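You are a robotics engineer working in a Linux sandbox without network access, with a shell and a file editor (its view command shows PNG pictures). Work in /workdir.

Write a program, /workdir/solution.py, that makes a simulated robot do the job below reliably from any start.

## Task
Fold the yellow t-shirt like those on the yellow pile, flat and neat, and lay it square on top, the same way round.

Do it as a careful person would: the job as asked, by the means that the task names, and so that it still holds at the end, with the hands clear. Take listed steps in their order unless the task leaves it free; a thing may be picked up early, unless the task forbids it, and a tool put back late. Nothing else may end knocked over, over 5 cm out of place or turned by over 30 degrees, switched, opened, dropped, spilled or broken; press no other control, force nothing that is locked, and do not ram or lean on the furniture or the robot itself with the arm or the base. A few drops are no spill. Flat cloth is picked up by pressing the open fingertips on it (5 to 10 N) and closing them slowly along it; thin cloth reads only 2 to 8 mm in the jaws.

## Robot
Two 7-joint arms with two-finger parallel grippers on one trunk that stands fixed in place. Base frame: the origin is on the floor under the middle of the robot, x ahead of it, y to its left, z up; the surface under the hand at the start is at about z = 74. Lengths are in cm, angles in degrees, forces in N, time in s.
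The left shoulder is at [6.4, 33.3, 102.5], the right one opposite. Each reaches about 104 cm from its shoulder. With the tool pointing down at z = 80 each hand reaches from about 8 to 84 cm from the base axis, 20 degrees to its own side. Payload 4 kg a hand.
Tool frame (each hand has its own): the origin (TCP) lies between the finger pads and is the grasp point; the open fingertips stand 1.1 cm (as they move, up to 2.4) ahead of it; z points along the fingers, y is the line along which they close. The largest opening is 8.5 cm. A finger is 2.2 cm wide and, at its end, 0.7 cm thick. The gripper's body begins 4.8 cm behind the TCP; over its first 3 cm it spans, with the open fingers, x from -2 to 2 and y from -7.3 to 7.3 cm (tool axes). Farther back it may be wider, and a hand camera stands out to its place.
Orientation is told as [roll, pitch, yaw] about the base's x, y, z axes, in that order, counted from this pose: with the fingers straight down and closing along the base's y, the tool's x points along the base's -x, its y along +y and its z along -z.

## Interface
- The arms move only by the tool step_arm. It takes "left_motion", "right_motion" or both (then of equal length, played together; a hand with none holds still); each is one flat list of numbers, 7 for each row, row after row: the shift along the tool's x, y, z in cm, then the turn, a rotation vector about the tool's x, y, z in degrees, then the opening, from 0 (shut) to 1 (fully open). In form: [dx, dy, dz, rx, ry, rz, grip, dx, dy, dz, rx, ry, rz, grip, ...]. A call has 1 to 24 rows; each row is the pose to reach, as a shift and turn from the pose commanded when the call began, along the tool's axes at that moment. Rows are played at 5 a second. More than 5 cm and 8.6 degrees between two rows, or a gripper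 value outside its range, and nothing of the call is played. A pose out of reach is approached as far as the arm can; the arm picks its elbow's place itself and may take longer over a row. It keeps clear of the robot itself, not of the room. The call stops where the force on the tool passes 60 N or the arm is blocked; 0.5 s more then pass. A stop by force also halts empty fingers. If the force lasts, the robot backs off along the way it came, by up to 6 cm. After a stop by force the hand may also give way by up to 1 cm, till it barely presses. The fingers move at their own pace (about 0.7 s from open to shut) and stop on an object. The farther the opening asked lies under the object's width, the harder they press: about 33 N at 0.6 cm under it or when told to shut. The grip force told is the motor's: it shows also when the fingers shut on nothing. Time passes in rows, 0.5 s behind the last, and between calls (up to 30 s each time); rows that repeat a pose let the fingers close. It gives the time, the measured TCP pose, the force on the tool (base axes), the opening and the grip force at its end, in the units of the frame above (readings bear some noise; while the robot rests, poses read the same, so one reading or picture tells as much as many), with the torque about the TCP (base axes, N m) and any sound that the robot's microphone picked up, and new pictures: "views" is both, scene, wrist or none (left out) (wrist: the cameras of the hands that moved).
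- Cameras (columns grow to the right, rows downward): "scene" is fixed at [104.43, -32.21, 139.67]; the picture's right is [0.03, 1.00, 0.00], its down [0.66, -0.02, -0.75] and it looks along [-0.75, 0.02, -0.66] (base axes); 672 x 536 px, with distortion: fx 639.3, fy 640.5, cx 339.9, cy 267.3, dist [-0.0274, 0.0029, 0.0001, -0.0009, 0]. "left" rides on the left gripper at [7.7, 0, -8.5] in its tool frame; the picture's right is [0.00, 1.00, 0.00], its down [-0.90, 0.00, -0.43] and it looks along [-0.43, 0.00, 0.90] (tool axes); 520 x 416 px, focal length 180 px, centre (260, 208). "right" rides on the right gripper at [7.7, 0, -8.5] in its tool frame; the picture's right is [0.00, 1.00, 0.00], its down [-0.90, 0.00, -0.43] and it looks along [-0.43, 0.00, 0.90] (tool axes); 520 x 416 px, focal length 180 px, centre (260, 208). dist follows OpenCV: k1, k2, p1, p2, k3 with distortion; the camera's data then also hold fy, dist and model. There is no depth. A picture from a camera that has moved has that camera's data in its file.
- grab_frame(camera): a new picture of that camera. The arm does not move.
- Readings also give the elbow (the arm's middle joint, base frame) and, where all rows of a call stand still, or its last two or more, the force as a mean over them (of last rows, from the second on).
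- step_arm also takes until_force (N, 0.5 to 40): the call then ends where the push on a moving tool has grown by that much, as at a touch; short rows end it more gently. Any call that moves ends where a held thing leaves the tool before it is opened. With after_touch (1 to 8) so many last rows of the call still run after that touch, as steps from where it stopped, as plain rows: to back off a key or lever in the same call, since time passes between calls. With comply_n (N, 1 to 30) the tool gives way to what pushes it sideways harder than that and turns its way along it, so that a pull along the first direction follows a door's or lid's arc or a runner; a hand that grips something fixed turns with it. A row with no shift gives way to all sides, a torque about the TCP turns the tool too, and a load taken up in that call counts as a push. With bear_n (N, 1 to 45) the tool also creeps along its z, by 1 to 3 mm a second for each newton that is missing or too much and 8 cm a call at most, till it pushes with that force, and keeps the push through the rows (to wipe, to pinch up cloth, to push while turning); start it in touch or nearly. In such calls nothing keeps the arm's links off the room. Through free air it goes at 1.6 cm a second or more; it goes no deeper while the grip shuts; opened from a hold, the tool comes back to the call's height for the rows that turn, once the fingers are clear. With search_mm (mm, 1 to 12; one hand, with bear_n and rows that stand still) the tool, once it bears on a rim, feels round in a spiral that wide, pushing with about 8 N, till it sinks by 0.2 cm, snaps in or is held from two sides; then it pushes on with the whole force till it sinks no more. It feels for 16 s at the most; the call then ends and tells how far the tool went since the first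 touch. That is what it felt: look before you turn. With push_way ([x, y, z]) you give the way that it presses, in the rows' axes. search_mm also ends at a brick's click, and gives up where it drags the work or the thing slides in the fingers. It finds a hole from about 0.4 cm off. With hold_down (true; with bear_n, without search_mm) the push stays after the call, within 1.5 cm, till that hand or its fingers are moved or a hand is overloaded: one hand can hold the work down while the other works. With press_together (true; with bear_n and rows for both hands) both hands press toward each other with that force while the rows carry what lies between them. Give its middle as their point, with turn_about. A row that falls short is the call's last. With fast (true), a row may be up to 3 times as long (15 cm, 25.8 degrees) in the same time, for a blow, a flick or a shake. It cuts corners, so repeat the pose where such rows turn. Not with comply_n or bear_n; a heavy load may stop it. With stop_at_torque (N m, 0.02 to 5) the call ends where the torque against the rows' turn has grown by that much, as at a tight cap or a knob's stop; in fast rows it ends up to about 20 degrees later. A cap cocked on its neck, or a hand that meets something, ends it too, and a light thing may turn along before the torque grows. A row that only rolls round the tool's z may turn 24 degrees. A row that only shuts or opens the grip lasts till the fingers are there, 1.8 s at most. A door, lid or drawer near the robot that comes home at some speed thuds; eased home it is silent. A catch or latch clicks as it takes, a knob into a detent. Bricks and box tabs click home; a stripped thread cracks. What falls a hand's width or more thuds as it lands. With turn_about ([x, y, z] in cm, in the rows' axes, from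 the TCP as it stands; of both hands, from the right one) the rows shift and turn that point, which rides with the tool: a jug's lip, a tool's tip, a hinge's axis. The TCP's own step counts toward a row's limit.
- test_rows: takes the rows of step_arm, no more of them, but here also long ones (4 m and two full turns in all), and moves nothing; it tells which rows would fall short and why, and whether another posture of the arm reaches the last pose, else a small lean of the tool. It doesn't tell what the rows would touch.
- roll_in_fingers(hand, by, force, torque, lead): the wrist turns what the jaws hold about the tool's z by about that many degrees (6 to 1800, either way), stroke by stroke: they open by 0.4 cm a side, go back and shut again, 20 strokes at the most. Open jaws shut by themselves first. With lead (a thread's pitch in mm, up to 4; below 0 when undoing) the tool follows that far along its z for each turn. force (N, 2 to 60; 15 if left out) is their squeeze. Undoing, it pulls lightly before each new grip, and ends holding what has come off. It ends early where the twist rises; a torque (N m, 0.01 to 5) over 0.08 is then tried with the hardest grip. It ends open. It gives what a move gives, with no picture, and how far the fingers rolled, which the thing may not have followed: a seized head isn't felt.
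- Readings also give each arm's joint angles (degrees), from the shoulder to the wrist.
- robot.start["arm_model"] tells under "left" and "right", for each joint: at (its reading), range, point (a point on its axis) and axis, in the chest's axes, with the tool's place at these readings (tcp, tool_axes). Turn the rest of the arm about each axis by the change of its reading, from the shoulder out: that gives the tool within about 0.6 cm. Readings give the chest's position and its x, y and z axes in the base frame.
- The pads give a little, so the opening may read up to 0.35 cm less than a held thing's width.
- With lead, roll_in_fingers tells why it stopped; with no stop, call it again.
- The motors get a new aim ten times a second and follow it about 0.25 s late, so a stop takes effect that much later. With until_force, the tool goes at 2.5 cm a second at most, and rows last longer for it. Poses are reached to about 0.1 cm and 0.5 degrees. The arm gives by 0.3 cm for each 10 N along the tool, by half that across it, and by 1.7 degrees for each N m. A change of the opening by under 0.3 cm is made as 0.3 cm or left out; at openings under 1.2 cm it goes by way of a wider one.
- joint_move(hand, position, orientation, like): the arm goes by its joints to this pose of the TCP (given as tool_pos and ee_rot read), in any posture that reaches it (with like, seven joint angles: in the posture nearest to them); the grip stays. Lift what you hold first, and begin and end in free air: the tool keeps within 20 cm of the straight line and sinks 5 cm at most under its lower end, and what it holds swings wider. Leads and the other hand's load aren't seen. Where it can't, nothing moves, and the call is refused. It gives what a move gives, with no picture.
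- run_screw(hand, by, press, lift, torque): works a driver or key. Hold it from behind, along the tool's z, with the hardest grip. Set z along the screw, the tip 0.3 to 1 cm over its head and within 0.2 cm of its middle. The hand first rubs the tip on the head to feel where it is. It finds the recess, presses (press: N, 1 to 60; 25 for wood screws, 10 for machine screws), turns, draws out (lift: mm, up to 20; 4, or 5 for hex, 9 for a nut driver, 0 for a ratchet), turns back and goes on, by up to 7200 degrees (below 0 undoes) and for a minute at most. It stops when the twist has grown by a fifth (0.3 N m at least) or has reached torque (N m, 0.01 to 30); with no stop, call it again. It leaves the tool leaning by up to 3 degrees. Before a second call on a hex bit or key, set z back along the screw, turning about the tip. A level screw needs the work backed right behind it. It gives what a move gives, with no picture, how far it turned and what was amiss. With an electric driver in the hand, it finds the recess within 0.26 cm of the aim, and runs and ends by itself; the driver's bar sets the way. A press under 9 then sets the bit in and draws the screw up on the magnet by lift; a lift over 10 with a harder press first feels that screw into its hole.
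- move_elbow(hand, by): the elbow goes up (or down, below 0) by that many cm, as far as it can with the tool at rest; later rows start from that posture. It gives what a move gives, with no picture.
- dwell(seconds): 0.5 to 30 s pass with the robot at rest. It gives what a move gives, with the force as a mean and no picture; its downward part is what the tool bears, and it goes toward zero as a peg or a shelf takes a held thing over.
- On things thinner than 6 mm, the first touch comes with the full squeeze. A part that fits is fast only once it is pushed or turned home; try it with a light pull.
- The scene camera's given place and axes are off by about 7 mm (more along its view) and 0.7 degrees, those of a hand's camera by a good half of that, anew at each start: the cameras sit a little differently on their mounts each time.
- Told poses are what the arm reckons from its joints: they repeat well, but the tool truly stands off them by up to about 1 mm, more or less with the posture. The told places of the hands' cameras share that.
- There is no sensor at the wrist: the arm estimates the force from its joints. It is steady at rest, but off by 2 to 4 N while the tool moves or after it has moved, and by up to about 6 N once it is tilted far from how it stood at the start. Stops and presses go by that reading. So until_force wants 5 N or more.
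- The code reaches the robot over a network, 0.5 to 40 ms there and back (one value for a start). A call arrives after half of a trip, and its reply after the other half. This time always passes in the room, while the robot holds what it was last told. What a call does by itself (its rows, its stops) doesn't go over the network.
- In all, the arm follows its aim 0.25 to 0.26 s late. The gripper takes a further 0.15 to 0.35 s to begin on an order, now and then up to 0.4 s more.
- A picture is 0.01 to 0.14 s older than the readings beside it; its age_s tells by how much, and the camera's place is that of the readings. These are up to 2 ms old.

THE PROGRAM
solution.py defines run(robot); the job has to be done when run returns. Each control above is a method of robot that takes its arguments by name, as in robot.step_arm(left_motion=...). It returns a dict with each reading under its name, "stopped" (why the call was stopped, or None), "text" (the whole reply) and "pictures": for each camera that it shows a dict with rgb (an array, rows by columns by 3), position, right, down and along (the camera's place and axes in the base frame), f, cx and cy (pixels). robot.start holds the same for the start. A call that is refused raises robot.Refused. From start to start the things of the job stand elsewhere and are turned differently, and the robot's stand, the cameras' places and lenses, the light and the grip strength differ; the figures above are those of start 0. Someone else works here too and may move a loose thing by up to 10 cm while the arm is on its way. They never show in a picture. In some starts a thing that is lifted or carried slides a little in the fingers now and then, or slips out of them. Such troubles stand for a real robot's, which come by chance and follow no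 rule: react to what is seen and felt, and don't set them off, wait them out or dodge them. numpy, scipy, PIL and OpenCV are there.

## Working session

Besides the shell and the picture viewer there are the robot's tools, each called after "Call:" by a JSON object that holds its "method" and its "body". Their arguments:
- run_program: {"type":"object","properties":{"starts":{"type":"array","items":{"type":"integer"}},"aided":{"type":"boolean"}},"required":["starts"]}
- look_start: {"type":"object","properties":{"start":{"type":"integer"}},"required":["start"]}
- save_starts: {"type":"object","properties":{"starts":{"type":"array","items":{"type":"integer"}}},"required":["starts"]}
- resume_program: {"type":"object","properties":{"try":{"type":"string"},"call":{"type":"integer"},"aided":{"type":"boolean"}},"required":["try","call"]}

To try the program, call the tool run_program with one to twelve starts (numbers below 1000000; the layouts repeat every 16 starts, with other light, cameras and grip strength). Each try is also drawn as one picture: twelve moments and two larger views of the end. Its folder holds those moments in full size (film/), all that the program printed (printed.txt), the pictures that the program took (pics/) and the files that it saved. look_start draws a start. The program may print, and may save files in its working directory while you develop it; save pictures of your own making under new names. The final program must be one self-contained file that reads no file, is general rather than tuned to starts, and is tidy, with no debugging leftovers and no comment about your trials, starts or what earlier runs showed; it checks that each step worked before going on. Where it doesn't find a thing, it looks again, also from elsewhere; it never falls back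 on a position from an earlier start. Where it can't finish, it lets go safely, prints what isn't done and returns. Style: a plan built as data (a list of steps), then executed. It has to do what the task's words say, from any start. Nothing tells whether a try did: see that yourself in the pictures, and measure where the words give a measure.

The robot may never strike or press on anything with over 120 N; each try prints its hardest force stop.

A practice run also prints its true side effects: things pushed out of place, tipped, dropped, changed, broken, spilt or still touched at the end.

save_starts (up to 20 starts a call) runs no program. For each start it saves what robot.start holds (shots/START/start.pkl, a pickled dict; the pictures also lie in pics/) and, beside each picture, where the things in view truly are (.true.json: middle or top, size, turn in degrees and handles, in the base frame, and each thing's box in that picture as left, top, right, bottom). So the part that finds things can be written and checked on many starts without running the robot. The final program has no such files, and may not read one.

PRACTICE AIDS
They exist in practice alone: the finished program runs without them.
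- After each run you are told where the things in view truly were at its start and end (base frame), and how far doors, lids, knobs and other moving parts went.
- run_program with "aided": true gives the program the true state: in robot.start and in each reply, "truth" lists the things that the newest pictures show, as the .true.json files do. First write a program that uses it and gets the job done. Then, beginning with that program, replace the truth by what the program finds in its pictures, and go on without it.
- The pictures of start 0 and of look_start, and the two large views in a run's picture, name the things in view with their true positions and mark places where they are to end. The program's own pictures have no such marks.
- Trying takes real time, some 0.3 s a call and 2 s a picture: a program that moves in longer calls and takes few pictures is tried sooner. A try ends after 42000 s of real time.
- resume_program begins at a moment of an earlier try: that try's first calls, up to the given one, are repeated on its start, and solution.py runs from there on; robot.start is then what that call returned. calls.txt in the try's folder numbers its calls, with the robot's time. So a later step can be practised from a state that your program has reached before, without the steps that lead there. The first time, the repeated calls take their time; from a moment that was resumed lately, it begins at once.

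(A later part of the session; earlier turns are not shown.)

```bash
cd /workdir; sed -n 350,700p dev/d_job.py
```

```text
FLAT_ROOM = [(0, 0, 3), (BODY, 0, 3), (BODY, 15, 3), (22.5, 33, 1.5), (12, 42, 3), (0, LENGTH, 3), (4, 15, 3), (7, 29, 3),
             (14, 2, 7.5), (13, 39, 7.5), (10, 50, 0), (10, -6, 0)]
DIAGONAL_ROOM = [(23, 0, 8), (0, 0, 3), (0, 14, 3), (20, 14, 2), (10, 27, 6)]
HALVED_ROOM = [(0, HALF, 3), (14.5, HALF, 7.5), (22.5, 33, 1), (8, 33, 3), (BODY, LENGTH, 3), (7, LENGTH, 7.5), (12, 49, 0)]


def cramping(frames, needs, room, most=np.inf):
    """A cost for shirts in these frames lacking the free room that they need."""
    return sum(over(min(need, most) - room(frames.at(sign * x, y))) ** 2 / 4 for x, y, need in needs for sign in (-1, 1))


def reaching(frames, stations):
    """A cost for the arms reaching the stations in these frames."""
    return sum(effort(hand, frames.at(*at), height) for *ats, height in stations for hand, at in zip(HANDS, ats))


class Job(Hands):
    """The steps of the plan."""

    def __init__(self, robot):
        super().__init__(robot)
        self.place = self.spot = self.parking = self.waiting = None
        self.shirt = self.view = self.trail = self.edges = None
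        self.at_hem = set()                     # the hands that hold a corner of the hem

    def rank(self, frames, stations, needs, cost, count):
        """The best frames to work in and their costs, by reach, by the room on the table and between the arms."""
        cost = (cost + reaching(frames, stations) / 3 + cramping(frames, needs, lambda xy: ROOM.read(self.room, xy))
                + 2 * cramping(frames, needs, lambda xy: ROOM.read(self.inside, xy), 3))
        best = np.argsort(cost)[:count]
        frames = Frame(frames.origin[best], frames.up[best])
        return frames, cost[best] + sum(crowding(frames.at(*left), frames.at(*right), height) for left, right, height in stations) / 3

    def best_frame(self, frames, stations, needs, cost):
        frames, cost = self.rank(frames, stations, needs, cost + cramping(frames, needs, self.pile_gap), 200)
        log(f'   best frame cost {cost.min():.1f}')  #dev
        return Frame(frames.origin[np.argmin(cost)], frames.up[np.argmin(cost)])

    def frames(self, y, turns):
        """Frames with the point (0, y) anywhere on the table's near part, their collars turned so far from straight in."""
        points = ROOM.xy[::4, ::4][(self.inside[::4, ::4] > 2) & (self.room[::4, ::4] > 3)]
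        points = points[apart(points, SHOULDER["left"][:2]) < 110]
        ups = np.tile(way(angle(self.into) + turns), (len(points), 1))
        return Frame(np.repeat(points, len(turns), 0) - y * ups, ups)

    def parkings(self):
        """Places for the pile where both hands reach over it, and their costs."""
        centres = ROOM.xy[::3, ::3][self.inside[::3, ::3] > 8]
        centres = np.r_[[self.pile.origin], centres[apart(centres, self.pile.origin) < 45]]
        pile, (x, y) = Frame(centres, self.pile.up), self.pile.own(centres)
        corners = np.array([pile.at(*corner) for corner in CORNERS * self.half])
        cost = (reaching(pile, PILE_STATIONS) + over(26 - apart(pile.at(0, -self.half[1] - 3.3), SHOULDER["right"][:2])) ** 2 / 12
                + over(14 - ROOM.read(self.inside, centres)) ** 2 / 6 + (over(3 - ROOM.read(self.room, corners)) ** 2).sum(0)
                + np.hypot(x, y) / 15 + 1.5 * (np.hypot(x, y) > 0) + (np.minimum(np.abs(x), np.abs(y)) > np.hypot(x, y) / 5))
        best = np.argsort(cost)[:200]
        return centres[best], cost[best]

    def choose_places(self):
        """Chooses where to spread the shirt, where the pile takes it, and where the pile waits until then."""
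        self.view = self.shirt_view(self.shots[-1], self.pile.origin + 25 * left_of(self.into), 60, 1.5)
        self.place = self.view.centre
        spots, spot_cost = self.rank(self.frames(LENGTH / 2, np.arange(0, 151, 5)), FLAT_STATIONS, FLAT_ROOM, 0, 2000)
        centres, parking_cost = self.parkings()
        parked = Frame(centres, self.pile.up)
        early = (cramping(spots, FLAT_ROOM, lambda xy: self.pile_gap(xy[:, None], parked))
                 + over(2 - self.pile_gap(self.view.rim[::6, None], parked).min(0)) ** 2 / 2)
        late = cramping(spots, FLAT_ROOM, self.pile_gap)[:, None] + 0.5 + early / 20
        cost = spot_cost[:, None] + parking_cost + np.minimum(early, late)
        best = spot, parking = np.unravel_index(np.argmin(cost), cost.shape)
        self.spot, self.parking = Frame(spots.origin[spot], spots.up[spot]), centres[parking]
        self.waiting = self.parking if early[best] < late[best] else self.pile.origin
        log(f'   PLACES spot {self.uv(self.spot.at(0, 22))} up {wrap(angle(self.spot.up) - angle(self.into)):.0f} cost {spot_cost[spot]:.1f}; pile {self.uv(self.pile.origin)} up {wrap(angle(self.pile.up) - angle(self.into)):.0f} to {self.uv(self.parking)} own {r1(self.pile.own(self.parking))} cost {parking_cost[parking]:.1f} lean {lean_needed("left", parked.at(LINE, -9.5)[parking], 7.5)}; early {early[best]:.1f} late {late[best]:.1f}')  #dev

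    def uv(self, p): return r1([(p - SHOULDER["left"][:2]) @ -left_of(self.into), p @ self.into - self.edge])  #dev
  #dev
    def clear_place(self):
        self.move_pile(self.waiting, self.view)

    def look_at_shirt(self, height=52, level=0.4):
        self.view = self.shirt_view(self.look(self.place, height), self.place, height=level)
        return self.view

    def find_shirt(self):
        for attempt in range(5):
            place = self.place if attempt == 0 else self.spot.at(0, LENGTH / 2) + 20 * (attempt - 1) / 3 * way(120 * attempt)
            with suppress(Setback):
                view = self.shirt_view(self.look(place, 40 if attempt == 0 else 55), place, 60)
                self.place = view.centre
                return view if apart(view.centre, place) < 8 else self.look_at_shirt(46)
        raise Setback("the shirt is not on the table")

    def take_tip(self):
        """The right hand takes the heap's sharpest tip, or its own shoulder of a shirt that lies open."""
        view = self.find_shirt()
        scores = view.sharpness()
        if view.area(view.mask) > 850:
            scores = -apart(view.rim, view.fit_spread(self.spot.up)[0].at(8 if view.face_up else -8, LENGTH)) / 20
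        point, inward = view.grip(scores - over(effort("right", view.rim) - 2) / 10 - over(5 - self.free(view.rim)) / 30
                                  - over(1.5 - ROOM.read(self.inside, view.rim)))
        view.draw(f'v{self.calls:03d}_tip', self.spot, marks=[point]); self.tell(self.spot)  #dev
        self.at_hem = set()
        self.pinch({"right": Grip(point + 1.8 * inward, inward, opening=3.5)}, clear=2.5)

    def draw_out(self):
        """Hangs the shirt from one hand and draws it out on the table; the other hand takes its far end."""
        holder = self.holding()[0]
        taker = other(holder)
        first, last = (self.spot.at(-10, 47), self.spot.at(-2, -3))[::1 if holder == "right" else -1]
        top, tail = above(first, 52), first + 0.22 * (last - first)
        self.place = self.spot.at(0, LENGTH / 2)
        self.go({holder: (above(self.tip(holder)[:2], np.clip(self.tip(holder)[2] - TABLE_Z + 14, 0, 52)),)},
                {holder: (top, tool(bearing(holder, top)))}, {"rows": 2}, {holder: (above(last, 11), tool(bearing(holder, last)))})
        self.check_hold([holder])
        self.travel({taker: view_pose(taker, tail, 30)})
        view = self.shirt_view(self.picture(taker), tail, 24)
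        point, inward = view.grip(apart(view.rim, last))
        view.draw(f'v{self.calls:03d}_tail', self.spot, marks=[point]); self.tell(self.spot)  #dev
        if effort(taker, point) > 50 or ROOM.read(self.inside, point) < 0:
            raise Setback("the shirt's far end is out of reach")
        self.at_hem = {holder if holder in self.at_hem else taker}
        self.pinch({taker: Grip(point + 1.8 * inward, inward, opening=3.5)})

    def open_out(self):
        """Lays the shirt by its diagonal, which bares the other corner of the hem; the hand at the shoulder takes that."""
        (keeper,) = self.at_hem
        taker, span = other(keeper), self.tauten(12)
        x, y, turn = (a.ravel() for a in np.meshgrid(np.arange(-14, 23, 3), np.arange(14, 42, 3), np.arange(-70, 31, 10)))
        frame = self.best_frame(Frame(self.spot.at(x, y), way(angle(-self.spot.up) + turn)), DIAGONAL_STATIONS + [CORNER_STATION[keeper]],
                                DIAGONAL_ROOM, np.hypot(x - 10, y - 26) / 15 + np.abs(turn + 20) / 30)
        ends = {"left": frame.at(span / 2, 0), "right": frame.at(-span / 2, 0)}
        held, along = ends[keeper], unit(ends[taker] - ends[keeper])
        self.lay(ends, frame.up, ramp(27, 7), 1.3, LOOSE)
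        self.let_go({taker: -frame.up})
        place = held + 17 * along + 17 * frame.up
        view = self.shirt_view(self.look(place, 44, taker), place)
        point, inward = view.grip(view.rim @ (0.94 * frame.up - 0.34 * along) - 9 * over(apart(view.rim, held) - 34))
        view.draw(f'v{self.calls:03d}_corner', self.spot, marks=[point]); self.tell(self.spot); log('   corner', r1(self.spot.own(point)), round(apart(point, held), 1))  #dev
        if apart(point, held) < 16 or ROOM.read(self.inside, point) < 0 or effort(taker, point) > 50:
            raise Setback("the hem's other corner does not show")
        self.at_hem = set(HANDS)
        self.pinch({taker: Grip(point + 2 * inward, inward, opening=3.5)})

    def lay_flat(self):
        """Lays the shirt, held by its hem or by its shoulders, face up on the working place."""
        span = self.tauten(14)
        y, self.trail = (3.5, self.spot.up) if self.at_hem else (LENGTH - 5, -self.spot.up)
        self.lay({"left": self.spot.at(-span / 2, y), "right": self.spot.at(span / 2, y)}, self.trail, ramp(LENGTH - 3.5, 8), 0.9, LOOSE)
        self.let_go({hand: -1.5 * self.trail for hand in HANDS})
        self.place = self.spot.at(0, LENGTH / 2)

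    def end_grips(self, hem):
        """Grips on the corners of the hem or on the shoulders, and a cost for laying the shirt by them."""
        view, out = self.view, -self.shirt.up if hem else self.shirt.up
        x, y = self.shirt.own(view.rim)
        grips = {}
        for hand, side in zip(HANDS, (-x, x) if view.face_up else (x, -x)):
            scores = np.minimum(side, BODY + 2) - y if hem else y + 0.6 * side - 3 * over(side - 14)
            point, inward = view.grip(scores - 9 * over(1 - ROOM.read(self.inside, view.rim)))
            grips[hand] = Grip(point + 2.3 * inward, inward, facing(left_of(out)), 3.0)
        left, right = (grips[hand].place for hand in HANDS)
        return grips, (effort("left", left) / 3 + effort("right", right) / 3 + crowding(left, right) / 3 - 2 * out @ self.trail
                       + over(24 - apart(left, right)) / 4 + over(abs(wrap(angle(right - left) - angle(self.spot.right))) - 110))

    def lies_flat(self, misfit, slack):
        """Whether the shirt lies face up, with its upper half spread and its lower half roughly so."""
        view, upper = self.view, flat_shape()[1] > 15
        log(f'[{self.calls}] t={self.state["clock"]} FLAT top {np.abs(misfit[upper]).mean():.2f} max {np.abs(misfit[upper]).max():.1f} low {np.abs(misfit[~upper]).mean():.2f} wrinkles {view.wrinkles(self.shirt, 2 * BODY, 20, 39):.2f} area {view.area(view.mask):.0f} print {view.area(view.print):.0f} at {r1(self.shirt.own(view.emblem))} middle {r1(self.spot.own(self.shirt.at(0, 22)))} turn {wrap(angle(self.shirt.up) - angle(self.spot.up)):.0f}'); view.draw(f'v{self.calls:03d}_flat', self.shirt, flat_shape()); self.tell(self.shirt)  #dev
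        return view.area(view.print) > 76 and slack > max(
            np.abs(misfit[upper]).mean() / 0.6, np.abs(misfit[upper]).max() / 1.6, np.abs(misfit[~upper]).mean() / 2,
            apart(self.shirt.at(0, PRINT), view.emblem) / 1.5, view.wrinkles(self.shirt, 2 * BODY, 20, 39) / 0.25,
            abs(wrap(angle(self.shirt.up) - angle(self.spot.up))) / 45)

    def spread(self):
        """Lays the shirt again, by shoulders and hem in turn, until it lies flat."""
        for count in range(6):
            self.shirt, misfit = self.look_at_shirt().fit_spread(self.spot.up)
            if self.lies_flat(misfit, 1 + 0.1 * count):
                return
            if self.state["clock"] > MOST_SECONDS: break  #dev
            hem = min((True, False), key=lambda hem: self.end_grips(hem)[1])
            grips, cost = self.end_grips(hem)
            log(f'   next by hem {hem} costs {self.end_grips(True)[1]:.1f} {self.end_grips(False)[1]:.1f} grips', r1([self.shirt.own(g.place) for g in grips.values()]))  #dev
            if cost > 12 or count == 5 or self.view.area(self.view.mask) < 750:
                break
            self.at_hem = set(HANDS) if hem else set()
            self.pinch(grips)
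            self.lay_flat()
        raise Setback("the shirt does not come to lie flat")

    def halved_place(self):
        """Where the halved shirt is to lie: clear of the pile, and turned so that the left hand twists little to and from there."""
        def twist(frame, *held):
            return angle(frame.up) - bearing("left", frame.at(*held))

        frames, parked = self.frames(33, np.arange(-30, 101, 5)), Frame(self.parking, self.pile.up)
        cost = (cramping(frames, HALVED_ROOM, lambda xy: self.pile_gap(xy, parked) - 2)
                + (wrap(twist(frames, -BODY, HALF) - twist(self.shirt, -BODY, HALF)) / 75) ** 2
                + (wrap(twist(frames, LINE, HALF) - twist(parked, LINE, -9.5)) / 45) ** 2
                + apart(frames.at(0, 33), self.place) / 40 + lean_needed("right", frames.at(LINE, 42), 0).clip(0) / 8)
        return self.best_frame(frames, HALVED_STATIONS, HALVED_ROOM, cost)

    def fold_half(self):
        """Hangs the shirt by the middles of its sides and lays it down, the hem's half underneath."""
        flat, self.shirt, self.at_hem = self.shirt, self.halved_place(), set()
        middle = flat.at(0, flat.own(self.view.emblem)[1] - PRINT + V['half'])
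        headings = facing(way(angle(flat.right) - 0.35 * wrap(angle(self.shirt.up) - angle(flat.up))))
        grips = {hand: Grip(middle + out * (min(self.view.extent(middle, out), BODY + 1) - 1.7), -out, headings)
                 for hand, out in zip(HANDS, (-flat.right, flat.right))}
        log('   HALVED at', self.uv(self.shirt.at(0, 33)), 'up', round(wrap(angle(self.shirt.up) - angle(self.into))))  #dev
        self.pinch(grips)
        span = self.tauten(6)
        self.place, self.trail = self.shirt.at(0, 33), self.shirt.up
        self.lay({"left": self.shirt.at(-span / 2, HALF), "right": self.shirt.at(span / 2, HALF)}, self.trail, ramp(LENGTH - HALF, 4), 1.1, LAYING)
        self.let_go({hand: -V['hsweep'] * self.trail for hand in HANDS})
        self.see_halved()

    def see_halved(self):
        """Finds the halved shirt's axes from its fold and its print, and checks that it lies well."""
        view = self.look_at_shirt(40, 0.6)
        if view.area(view.print) < 50:
            raise Setback("the halved shirt does not show its print")
        fold, _, misfit = view.fit(lambda: both_sides(((1, 0), (13, 0), 6)), Frame(view.emblem - (PRINT - HALF) * self.shirt.up, self.shirt.up))
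        x, y = fold.own(view.grid.xy[view.print])
        self.shirt = shirt = Frame(fold.at(x.mean(), y.max() - EARS), fold.up)
        self.place, near = shirt.at(0, 33), EARS - y.max()
        far = [view.extent(shirt.at(at, 0), shirt.up) for at in (-13, LINE, -LINE, 13)]
        sides = [view.extent(shirt.at(0, near + 2), out) for out in (-shirt.right, shirt.right)]
        self.edges = near, far[1], max(LENGTH - 0.3, far[1], far[2])
        log(f'[{self.calls}] t={self.state["clock"]} HALVED near {near:.1f} far {r1(far)} sides {r1(sides)} crooked {np.abs(misfit).mean():.2f} wrinkles {view.wrinkles(shirt, WIDTH + 2, near + 1, 39):.2f} print {view.area(view.print):.0f}'); view.draw(f'v{self.calls:03d}_halved', shirt, flat_shape()); self.tell(shirt)  #dev
        if (abs(near - HALF) > 2.2 or min(far) < 40 or max(far) > LENGTH + 3 or min(sides) < BODY - 3
                or np.abs(misfit).mean() > 0.8 or view.wrinkles(shirt, WIDTH + 2, near + 1, 39) > 0.3):
            raise Setback("the halves do not lie neatly on each other")

    def fetch_pile(self):
        """Measures the pile anew, for someone may have moved it, and slides it into the reach of both hands."""
        before = self.pile
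        self.measure_pile(before)
        if apart(self.pile.origin, before.origin) > 3:
            self.home = Frame(self.home.origin + self.pile.origin - before.origin, self.home.up)
        self.move_pile(self.parking, self.view, 3)

    def take_halved(self):
        """Pinches both ends of the line of a side fold; at the collar the outer finger gathers the hem as well."""
        self.see_halved()
        shirt, (near, far, _) = self.shirt, self.edges
        turn = angle(shirt.up) - angle(self.pile.up)
        planned = self.stances({hand: above(self.pile.at(*at), self.top + 1.5) for hand, at in zip(HANDS, PILE_STATIONS[0])},
                               {"left": facing(self.pile.up)[:1], "right": facing(self.pile.right if V['step'] else self.pile.up)}, LAYING)
        outer, inner = far + V['outer'], min(far, LENGTH - 1.3) - V['inner']
        opening = max(3.2, outer - inner)
        right = Grip(shirt.at(LINE, outer - opening / 2), -shirt.up, [heading_of(planned["right"]) + turn], opening, V['step'], 0.27)
        if not V['step']:  #dev
            right = Grip(shirt.at(LINE - 0.8, min(far, 42.6) - 1.5), -shirt.up, [heading_of(planned["right"]) + turn], V['inner'], 0, 0.27)  #dev
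        self.pinch({"left": Grip(shirt.at(LINE - 0.8, near + 1.9), shirt.up, [heading_of(planned["left"]) + turn]), "right": right}, rest=0.6)

    def stack(self):
        """Lays the hanging shirt on the pile in a zigzag, which folds both of its sides under."""
        near, _, far = self.edges
        ends = {hand: self.pile.at(LINE, self.shirt.own(self.tip(hand)[:2])[1] - (near + far) / 2) for hand in HANDS}
        log('   held at', r1([self.shirt.own(self.tip(h)[:2]) for h in HANDS]), 'middle', round((near + far) / 2, 1))  #dev
        self.lay(ends, self.pile.right, ZIGZAG, V['rest'], LAYING, self.top, 2.5)
        self.picture('scene')  #dev
        self.let_go({"left": -V['lsweep'] * self.pile.right, "right": V['rsweep'] * self.pile.up if V['step'] else -V['lsweep'] * self.pile.right})

    def check_stack(self):
        pile, (near, _, far) = self.pile, self.edges
        view = self.pile_view(self.measure_pile(pile), pile.origin, self.top + 1)
        self.overlap, self.pile = np.array(pile.own(self.pile.origin)), pile
        x, y = pile.own(view.rim)
        px, py = pile.own(view.grid.xy[view.print]) if view.face_up else (np.zeros(1), np.zeros(1))
        log(f'[{self.calls}] t={self.state["clock"]} ON PILE x {r1([x.min(), x.max()])} y {r1([y.min(), y.max()])} half {r1(self.half)} print off {px.mean():.1f} {py.max() - EARS + (near + far) / 2:.1f} wrinkles {view.wrinkles(pile, 16, -10, 6):.2f} overlap {r1(self.overlap)}'); view.draw(f'v{self.calls:03d}_stacked', Frame(pile.at(0, -20), pile.up), (CORNERS * self.half + (0, 20)).T); self.tell(pile); self.picture('left')  #dev

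    def recover(self):
        """After a setback: opens the hands and clears them, but for one from which the shirt hangs; tells whether there is one."""
        carriers = [hand for hand in self.holding() if self.tip(hand)[2] > TABLE_Z + 9][-1:]
        empty = [hand for hand in HANDS if hand not in carriers]
        self.let_go({hand: np.zeros(2) for hand in empty})
        if self.into is not None:
            self.withdraw({hand: self.rest_pose(hand) for hand in empty})
        return bool(carriers)

    def put_down(self):
        """Lays down what a hand still holds, and clears both hands."""
        for hand in self.holding():
            top, end = above(self.spot.at(-4, 42), 50), above(self.spot.at(-8, 10), 6)
            self.go({hand: (above(self.tip(hand)[:2], 45),)}, {hand: (top, tool(bearing(hand, top)))}, {hand: (end, tool(bearing(hand, end)))})
            self.let_go({hand: np.zeros(2)})
        self.withdraw({hand: self.rest_pose(hand) for hand in HANDS})


# Each step: what it achieves, how, and the step to go back to when it does not work out.
PLAN = [
    ("map the table", Job.survey, "map the table"),
    ("find the pile", Job.find_pile, "map the table"),
    ("choose the working place", Job.choose_places, "map the table"),
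    ("clear the working place", Job.clear_place, "clear the working place"),
    ("pick up the shirt", Job.take_tip, "pick up the shirt"),
    ("draw the shirt out", Job.draw_out, "pick up the shirt"),
    ("open the shirt out", Job.open_out, "pick up the shirt"),
    ("lay the shirt by its hem", Job.lay_flat, "pick up the shirt"),
    ("spread the shirt face up", Job.spread, "pick up the shirt"),
    ("fold the shirt in half", Job.fold_half, "spread the shirt face up"),
    ("bring the pile in reach of both hands", Job.fetch_pile, "bring the pile in reach of both hands"),
    ("take the halved shirt", Job.take_halved, "spread the shirt face up"),
    ("fold the shirt's sides onto the pile", Job.stack, "pick up the shirt"),
    ("check the shirt on the pile", Job.check_stack, "pick up the shirt"),
    ("put the pile back", Job.return_pile, "put the pile back"),
]
WHILE_HANGING = "draw the shirt out"            # the step to go on with when the shirt hangs from one hand
MOST_SETBACKS, MOST_SECONDS = 6, 250


def run(robot):
    variants(robot)  #dev
    job, names = Job(robot), [name for name, _, _ in PLAN]
    step = setbacks = 0
    while step < len(PLAN):
        name, action, fallback = PLAN[step]
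        log(f'== {name} t={job.state["clock"]} call {job.calls}')  #dev
        try:
            action(job)
            if step > 3: job.picture('scene')  #dev
            step += 1
        except (Setback, ValueError, IndexError, KeyError, TypeError) as trouble:
            if not isinstance(trouble, Setback): import traceback; log(traceback.format_exc())  #dev
            print(f"Could not {name}: {trouble}.")
            log('   SETBACK', trouble); job.show('setback'); job.picture('scene')  #dev
            for _ in range(3):
                with suppress(Setback):
                    fallback = WHILE_HANGING if job.recover() else fallback
                    break
            step, setbacks = names.index(fallback), setbacks + 1
            if setbacks > MOST_SETBACKS or job.state["clock"] > MOST_SECONDS:
                break
    undone = names[step:]
    if undone and job.home is not None:
        with suppress(Setback):
            job.put_down()
            job.return_pile()
            undone.pop()
    print("Not done: " + "; ".join(undone) + "." if undone else "The shirt lies folded on the pile.")
    log('END', job.state['clock'], undone)  #dev
```

```bash
cd /workdir; cat dev/mock.py dev/mockrun.py dev/mall.sh dev/load.py dev/vs.py dev/ann.py dev/sheet2.py
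```

```text
"""Kinematic stand-in for the robot: checks row limits, reach and joint ranges."""
import numpy as np, pickle, copy
from scipy.spatial.transform import Rotation as Rot
R0=np.diag([-1.,1,-1])
class Refused(Exception): pass
class Kin:
    def __init__(s,m,chest):
        s.q0=np.radians(m['at']); s.P=np.array(m['point'])+chest; s.A=np.array(m['axis'],float); s.A/=np.linalg.norm(s.A,axis=1)[:,None]
        s.t=np.array(m['tcp'])+chest; s.R=Rot.from_matrix(np.array(m['tool_axes']).T).as_matrix(); s.lim=np.radians(m['range'])
    def fk(s,q):
        R=np.eye(3); t=np.zeros(3); P=[];A=[]
        Q=Rot.from_rotvec(s.A*(q-s.q0)[:,None]).as_matrix()
        for i in range(7):
            P.append(R@s.P[i]+t); A.append(R@s.A[i])
            t=t+R@(s.P[i]-Q[i]@s.P[i]); R=R@Q[i]
        return R@s.t+t,R@s.R,np.array(P),np.array(A)
    def ik(s,q,p,R,it=30):
        q=q.copy()
        for k in range(it):
            t,Q,P,A=s.fk(q)
            e=np.r_[(p-t)/30,Rot.from_matrix(R@Q.T).as_rotvec()]
            J=np.vstack([np.cross(A,t-P).T/30,A.T])
            Ji=J.T@np.linalg.inv(J@J.T+2e-3*np.eye(6))
            dq=Ji@e
            if k<2: dq+=(np.eye(7)-Ji@J)@(-0.05*q*np.array([0,0,1,0,1,0,0.3]))
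            dq*=min(1,0.3/np.abs(dq).max())
            q=np.clip(q+dq,s.lim[:,0],s.lim[:,1])
            if k>2 and np.abs(e).max()<5e-4: break
        t,Q,P,A=s.fk(q)
        return q,np.linalg.norm(p-t),np.degrees(Rot.from_matrix(R@Q.T).magnitude())
class Mock:
    Refused=Refused
    def __init__(s,start,world=None):
        import json
        s.start=pickle.load(open(f'/workdir/shots/{start}/start.pkl','rb'))
        seen={}
        for c in ['scene','left','right']:
            for t in json.load(open(f'/workdir/shots/{start}/pics/000_{c}.true.json'))['things']:
                t.pop('box',None); seen[json.dumps(t)]=t
        s.start['truth']=list(seen.values())
        s.K={h:Kin(s.start['arm_model'][h],np.array(s.start['chest position'])) for h in('left','right')}
        s.q={h:s.K[h].q0.copy() for h in s.K}; s.w={h:8.5 for h in s.K}; s.t=0; s.short=0; s.world=world; s.calls=0; s.mingap=99; s.near={}; s.film=[]
    def pose(s,h): return s.K[h].fk(s.q[h])[:2]
    def reply(s,stopped=None):
        s.calls+=1
        r={'stopped':stopped,'text':'','clock':round(s.t,1),'pictures':{},'truth':s.world.truth() if s.world else s.start['truth']}
        for h in s.K:
            p,R,P,A=s.K[h].fk(s.q[h])
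            r[h+'_tool_pos']=[float(v) for v in p.round(2)]; r[h+'_ee_rot']=[float(v) for v in Rot.from_matrix(R@R0).as_euler('xyz',degrees=True).round(1)]
            r[h+'_force']=r[h+'_mean force']=[0,0,round(s.push(h),1)]; r[h+'_width']=s.world.width(h,s.w[h]) if s.world else max(s.w[h],0.4); r[h+'_joint angles']=[float(v) for v in np.degrees(s.q[h]).round(1)]; r[h+'_elbow']=list(P[3]); r[h+'_grasp_force']=0
        return r
    def push(s,h):
        p,R=s.pose(h); sn=0.637-(8.5-s.w[h])/2/5.715; t=p+R[:,2]*(1.1+5.715*(np.sqrt(1-sn*sn)-0.771)); z=t[2]-1.1*abs(R[2,0])-(s.w[h]/2+.7)*abs(R[2,1])
        g=s.world.ground(np.array([[t[0],t[1],99.]]))[0]+.3 if s.world else 74.4
        box=p-8*R[:,2]-6.2*R[:,0]; cam=p-8.5*R[:,2]+9*R[:,0]
        if g>70 and min(box[2],cam[2])<74.7: print('  MOCK: gripper body at the table',h)
        F=max(0,(g-z)*20)
        if F>30: print(f'  MOCK: {h} presses {F:.0f} N call {s.calls+1}')
        return F
    def gap(s):
        pts={}
        for h in s.K:
            p,R,P,A=s.K[h].fk(s.q[h]); c=[P[1],P[3],P[5],p-5*R[:,2]]
            pts[h]=np.vstack([np.linspace(c[i],c[i+1],10) for i in range(3)])
        return np.linalg.norm(pts['left'][:,None]-pts['right'][None],axis=2).min()
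    def step_arm(s,left_motion=None,right_motion=None,fast=False,until_force=None,views=None,bear_n=None,**kw):
        M={h:np.array(m,float).reshape(-1,7) for h,m in(('left',left_motion),('right',right_motion)) if m is not None}
        n={len(m) for m in M.values()}; assert len(n)==1; n=n.pop(); assert 1<=n<=24
        k=3 if fast else 1; P0={h:s.pose(h) for h in M}
        for h,m in M.items():
            assert np.isfinite(m).all()
            d=np.linalg.norm(np.diff(np.vstack([np.zeros(3),m[:,:3]]),axis=0),axis=1)
            Rs=Rot.from_rotvec(np.vstack([np.zeros(3),m[:,3:6]]),degrees=True); a=np.degrees((Rs[:-1].inv()*Rs[1:]).magnitude())
            if d.max()>5*k or a.max()>8.6*k or m[:,6].min()<0 or m[:,6].max()>1: raise Refused(f'row too far {d.max():.1f} {a.max():.1f}')
        stopped=None; creep={h:0 for h in M}
        for i in range(n):
            qs={h:s.q[h].copy() for h in M}
            for h,m in M.items():
                creep[h]+=.4*(bool(bear_n) and s.push(h)<3); p=P0[h][0]+P0[h][1]@(m[i,:3]+[0,0,creep[h]]); R=P0[h][1]@Rot.from_rotvec(m[i,3:6],degrees=True).as_matrix()
                s.q[h],ep,er=s.K[h].ik(s.q[h],p,R); s.w[h]=8.5*m[i,6]
                if ep>0.5 or er>2:
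                    print(f'  MOCK: {h} row {i+1}/{n} short by {ep:.1f} cm {er:.0f} deg at {p.round()} q={np.degrees(s.q[h]).round()}'); s.short+=1; stopped='short'
                if s.push(h)>(until_force or 1e9)/2: stopped='the force on the tool changed by as much as was asked'
            if until_force and s.world and len(s.world.held)==2 and s.world.taut(s): stopped='taut'
            s.t+=max(0.2,max(np.degrees(np.abs(s.q[h]-qs[h]).max()) for h in M)/50)
            g=s.gap(); s.mingap=min(s.mingap,g)
            if g<13: s.near[s.calls+1]=min(s.near.get(s.calls+1,99),round(g))
            if s.world: s.world.step(s)
            if stopped: break
        s.t+=0.5
        if s.world: s.world.step(s); s.world.step(s); s.film.append(s.world.top())
        return s.reply(stopped)
    def joint_move(s,hand,position,orientation,like):
        print('  MOCK: joint_move',hand); s.q[hand]=s.K[hand].ik(np.radians(like),np.array(position),Rot.from_euler('xyz',orientation,degrees=True).as_matrix()@R0,200)[0]; s.t+=4; return s.reply()
    def dwell(s,seconds): s.t+=seconds; return s.reply()
    def test_rows(s,**kw): return s.reply()
    def grab_frame(s,camera):
        r=s.reply()
        if camera=='scene': r['pictures']={'scene':s.start['pictures']['scene']}; return r
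        p,R=s.pose(camera)
        cam=dict(position=p+R@[7.7,0,-8.5],right=R[:,1],down=R@[-.902,0,-.431],along=R@[-.431,0,.902],f=180.5,cx=260.,cy=208.)
        cam['rgb']=s.world.render(cam) if s.world else np.zeros((416,520,3),np.uint8)
        r['pictures']={camera:cam}; return r
import sys,runpy,os,numpy as np,cv2
sys.path.insert(0,'/workdir/dev'); from mock import Mock; from world import World
exec(open('/workdir/dev/ortho.py').read())
for k in map(int,sys.argv[1:]):
    os.makedirs(f'/tmp/mr/{k}',exist_ok=True); os.chdir(f'/tmp/mr/{k}')
    m=Mock(k%16); m.world=World(m,Table(*front_edge(list(m.start['pictures'].values()))),k); m.start['truth']=m.world.truth()
    try: runpy.run_path('/workdir/solution.py')['run'](m)
    finally:
        print(k,'time',round(m.t),'calls',m.calls,'short',m.short,'gap',round(m.mingap),m.near)
        F=[f for i,f in enumerate(m.film) if i==0 or np.abs(f.astype(int)-m.film[i-1]).mean()>.25]
        while len(F)%5: F.append(F[0]*0)
        cv2.imwrite(f'/tmp/mr/{k}/film.png',np.vstack([np.hstack(F[i:i+5]) for i in range(0,len(F),5)])[...,::-1])
cd /workdir
(OMP_NUM_THREADS=1 python3 dev/mockrun.py 0 1 2 3 4 5 6 7 > /tmp/o1 2>&1 & OMP_NUM_THREADS=1 python3 dev/mockrun.py 8 9 10 11 12 13 14 15 > /tmp/o2 2>&1; wait); cat /tmp/o1 /tmp/o2 | uniq -w 22 | cut -c1-170
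for k in $(seq 0 15); do echo $k $(grep -ho "PLACES.*" /tmp/mr/$k/log.txt | cut -c8-) pushes $(grep -c "   push " /tmp/mr/$k/log.txt) $(grep -o "roll -\?[1-9][0-9]* lean" /tmp/mr/$k/log.txt | cut -d' ' -f2) $(grep "TIGHT\|FLIP" /tmp/mr/$k/log.txt | sed 's/TIGHT /T/'); done
import json,glob,os,sys,pickle
os.makedirs('/tmp/mr',exist_ok=True); _c=os.getcwd(); os.chdir('/tmp/mr')
for _f in ('a_head','b_arm','c_see'): exec(open(f'/workdir/dev/{_f}.py').read())
os.chdir(_c)
def loadcam(f):
    c=json.load(open(f[:-4]+'.json')); c={k:(np.array(v) if isinstance(v,list) else v) for k,v in c.items()}
    c['rgb']=cv2.imread(f)[...,::-1].copy(); return c
def pics(run): return sorted(glob.glob(f'/workdir/runs/{run}/pics/*.png'))
def starts(k): return [loadcam(f'/workdir/shots/{k}/pics/000_{c}.png') for c in ('scene','left','right')]
def tile(ims,cols,out='/workdir/pics/v.png'):
    h=max(i.shape[0] for i in ims); w=max(i.shape[1] for i in ims)
    ims=[np.pad(i,((0,h-i.shape[0]),(0,w-i.shape[1]),(0,0))) for i in ims]
    while len(ims)%cols: ims.append(ims[0]*0)
    cv2.imwrite(out,np.vstack([np.hstack(ims[i:i+cols]) for i in range(0,len(ims),cols)]))
def picture_of(d,call):
    G=[int(l.split()[0]) for l in open(d+'/calls.txt') if 'grab_frame' in l]
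    return sorted(glob.glob(d+'/pics/*.png'))[3+G.index(call)]
import sys,glob,cv2,numpy as np,os
def tile(ims,cols,out='/workdir/pics/v.png'):
    h=max(i.shape[0] for i in ims); w=max(i.shape[1] for i in ims)
    ims=[np.pad(i,((0,h-i.shape[0]),(0,w-i.shape[1]),(0,0))) for i in ims]
    while len(ims)%cols: ims.append(ims[0]*0)
    cv2.imwrite(out,np.vstack([np.hstack(ims[i:i+cols]) for i in range(0,len(ims),cols)]))
b,ks,kinds=sys.argv[1],sys.argv[2].split(','),sys.argv[3].split(',')
cols=int(sys.argv[4]) if len(sys.argv)>4 else 6
ims=[]
for k in ks:
    for f in sorted(glob.glob(f'/workdir/runs/{b}_start{k}/v*.png')):
        if f[:-4].split('_')[-1] in kinds:
            im=cv2.imread(f); cv2.putText(im,k+' '+os.path.basename(f)[1:-4],(3,14),0,.5,(255,255,255),1); ims.append(im)
tile(ims,cols,sys.argv[5] if len(sys.argv)>5 else '/workdir/pics/v.png'); print(len(ims))
# usage: ann.py BATCH starts kinds cols [scale] : ortho views with true corners (logged in the spot frame)
exec(open('/workdir/dev/load.py').read())
import re,ast
ims=[]
for k in sys.argv[2].split(','):
    d=f'/workdir/runs/{sys.argv[1]}_start{k}'
    T=[l for l in open(d+'/log.txt') if l.startswith('   truth')]
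    fs=[f for f in sorted(glob.glob(d+'/v*.png')) if not f.endswith('pile.png')]
    for f,l in zip(fs,T):
        if f[:-4].split('_')[-1] not in sys.argv[3].split(','): continue
        own=ast.literal_eval(re.search(r'own (\[\[.*?\]\])',l).group(1)); neck=ast.literal_eval(re.search(r'neck (\[\[.*?\]\])',l).group(1)); im=cv2.imread(f)
        for p,t in zip(own+neck,('h','H','S','s','n')):
            q=(int((p[0]+32)*5),int((54-p[1]-20*('stacked' in f))*5)); cv2.circle(im,q,2,(0,0,255),-1); cv2.putText(im,t,(q[0]+3,q[1]),0,.5,(0,0,200),1)
        cv2.putText(im,k+' '+os.path.basename(f)[1:-4],(3,14),0,.5,(255,255,255),1)
        if 'tail' in f and len(sys.argv)>5: im=cv2.resize(im[:170,40:210],(320,320),interpolation=cv2.INTER_CUBIC); cv2.putText(im,k,(3,14),0,.5,(255,255,255),1)
        ims.append(im)
tile(ims,int(sys.argv[4]))
# usage: sheet2.py RUN firstcall lastcall [cols] [cams]  -> pictures taken in that range of calls
exec(open('/workdir/dev/load.py').read())
d='/workdir/runs/'+sys.argv[1]; a,b=int(sys.argv[2]),int(sys.argv[3]); cols=int(sys.argv[4]) if len(sys.argv)>4 else 3
cams=sys.argv[5].split(',') if len(sys.argv)>5 else ['scene','left','right']
G=[int(l.split()[0]) for l in open(d+'/calls.txt') if 'grab_frame' in l]; P=sorted(glob.glob(d+'/pics/*.png'))[3:]
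ims=[]
for c,f in zip(G,P):
    if a<=c<=b and f[:-4].split('_')[-1] in cams:
        im=cv2.imread(f); im=cv2.resize(im,(620,496)); cv2.putText(im,f'{c} '+os.path.basename(f),(4,18),0,.6,(255,255,255),2); ims.append(im)
tile(ims,cols); print(len(ims))
```

```bash
cd /workdir; ls runs/009_start22 | head -40; head -30 runs/009_start22/calls.txt | cut -c1-200; cat runs/009_start22/log.txt | grep -v "truth\|^    [lr]:" | cut -c1-230
```

```text
calls.txt
film
film.png
log.txt
map.png
pics
printed.txt
solution.py
v009_pile.png
v018_pile.png
v020_tip.png
v030_tail.png
v043_corner.png
v057_flat.png
v069_flat.png
v081_halved.png
v084_pile.png
v087_halved.png
v107_pile.png
v107_stacked.png
v118_pile.png
1 3.3 s step_arm
2 3.4 s grab_frame
3 3.4 s grab_frame
4 6.1 s step_arm
5 7.8 s step_arm
6 10.5 s step_arm
7 11.6 s step_arm
8 13.2 s step_arm
9 13.3 s grab_frame
10 17.0 s step_arm
11 18.9 s step_arm
12 22.6 s step_arm
13 28.7 s step_arm
14 30.7 s step_arm
15 30.7 s grab_frame
16 31.7 s step_arm
17 35.3 s step_arm
18 35.4 s grab_frame
19 38.9 s step_arm
20 39.0 s grab_frame
21 41.2 s step_arm
22 42.9 s step_arm
23 45.0 s step_arm
24 45.7 s step_arm
25 52.9 s step_arm
26 53.0 s grab_frame
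27 58.4 s step_arm
28 61.1 s step_arm
29 63.4 s step_arm
30 63.5 s grab_frame
start 13 {'half': 22.2, 'outer': 0, 'inner': 4.2, 'step': 0, 'hsweep': 1.5, 'rest': 2.0, 'lsweep': 0.3, 'rsweep': 1.0}
== map the table t=0.0 call 0
== find the pile t=3.3 call 3
   pile candidates [([44.5, -51.8], [21.5, 22.3], np.float64(0.84)), ([43.5, -54.5], [18.3, 22.5], np.float64(0.15))]
== choose the working place t=13.2 call 9
   PLACES spot [1.0, 23.7] up 85 cost 1.5; pile [33.3, 29.5] up 12 to [37.3, 17.7] own [1.6, -12.3] cost 2.7 lean 24; early 0.0 late 37.9
== clear the working place t=13.2 call 9
   push [1.6, -12.3] from [65.7, -69.1] roll 0 lean 0
[14] pushed, blocked False t=30.7 
== pick up the shirt t=35.3 call 18
   pinch right at [71.5, -27.5, 74.4] head 5 lean -0 shift 0.0 touch (0.09, 0.6) F -1.3 5.4 width 0.46 t=52.9
== draw the shirt out t=52.9 call 26
   pinch left at [77.6, -19.4, 74.9] head -37 lean 31 shift 0.0 touch (-0.01, 1.5) F -1.5 3.8 width 0.27 t=76.9
== open the shirt out t=76.9 call 36
   tauten 39.1 -> 48.9 taut False F [-1.0, -1.0, 1.4] [3.6, 4.7, -1.6] w 0.3 0.49
   best frame cost 0.8
[40] laid, turn 72 t=90.0 
   corner [-6.5, 4.7] 26.7
   pinch right at [56.4, -39.7, 74.4] head -7 lean -1 shift 0.0 touch (0.07, 0.3) F -2.4 4.6 width 0.19 t=101.4
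== lay the shirt by its hem t=101.4 call 49
   tauten 25.3 -> 30.1 taut True F [-1.3, -2.2, -0.2] [1.4, 3.3, -1.8] w 0.27 0.19
[53] laid, turn 70 t=115.2 
== spread the shirt face up t=119.0 call 55
[57] t=122.3 FLAT top 0.67 max 1.4 low 1.45 wrinkles 0.12 area 1278 print 74 at [-0.1, 25.7] middle [0.8, 23.7] turn -4
   next by hem False costs 2.0 -1.6 grips [[-12.6, 36.1], [12.4, 37.9]]
   pinch left at [78.2, -15.7, 74.9] head -54 lean 30 shift 1.3 touch (-0.2, 1.8) F -0.7 3.1 width 0.19 t=136.1
   pinch right at [94.6, -34.5, 74.9] head -11 lean 32 shift 0.5 touch (0.16, -0.4) F -0.4 4.9 width 0.27 t=136.1
   tauten 25.5 -> 27.9 taut True F [1.0, -0.1, 0.6] [0.2, 2.8, -1.3] w 0.19 0.27
[66] laid, turn -4 t=150.0 
[69] t=155.6 FLAT top 0.28 max 1.0 low 0.38 wrinkles 0.08 area 1413 print 86 at [-0.8, 26.2] middle [-1.8, 24.0] turn -6
== fold the shirt in half t=155.6 call 70
   best frame cost 2.2
   HALVED at [10.8, 30.8] up 60
   pinch left at [64.9, -20.3, 74.6] head -49 lean 14 shift 0.2 touch (-0.01, 0.4) F -0.4 6.5 width 0.34 t=170.2
   pinch right at [80.8, -43.5, 74.5] head -49 lean 10 shift 0.2 touch (0.15, 1.7) F -1.0 3.6 width 0.3 t=170.2
   tauten 28.0 -> 31.5 taut True F [2.9, 0.5, -0.5] [-0.3, 4.2, -1.9] w 0.34 0.3
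[78] laid, turn -21 t=178.9 
[81] t=184.3 HALVED near 22.8 far [45.9, 45.4, 45.0, 44.9] sides [15.7, 17.9] crooked 0.07 wrinkles 0.08 print 78
== bring the pile in reach of both hands t=184.3 call 82
== take the halved shirt t=186.6 call 85
[87] t=188.7 HALVED near 22.9 far [46.0, 45.5, 45.2, 45.0] sides [15.8, 17.9] crooked 0.05 wrinkles 0.08 print 78
   pinch left at [57.9, -39.5, 75.3] head -25 lean 40 shift 1.0 touch (-0.08, 2.5) F -0.7 3.5 width 0.49 t=202.6
   pinch right at [73.6, -35.0, 74.7] head 15 lean 10 shift 0.0 touch (-0.04, -0.2) F -2.2 4.4 width 0.27 t=202.6
== fold the shirt's sides onto the pile t=202.6 call 93
   held at [[-8.8, 26.1], [-8.4, 41.5]] middle 34.2
[97] hanging t=206.9 
[101] zig t=210.6 
[102] laid, turn -46 t=213.5 
== check the shirt on the pile t=216.4 call 105
[107] t=219.1 ON PILE x [-12.1, 9.7] y [-11.3, 11.0] half [9.5, 11.7] print off -0.6 -0.2 wrinkles 0.14 overlap [-0.9, 1.1]
== put the pile back t=219.1 call 109
   push [-1.6, 11.8] from [29.9, -47.6] roll 30 lean 9
[114] pushed, blocked False t=234.5 
END 237.0 []
```

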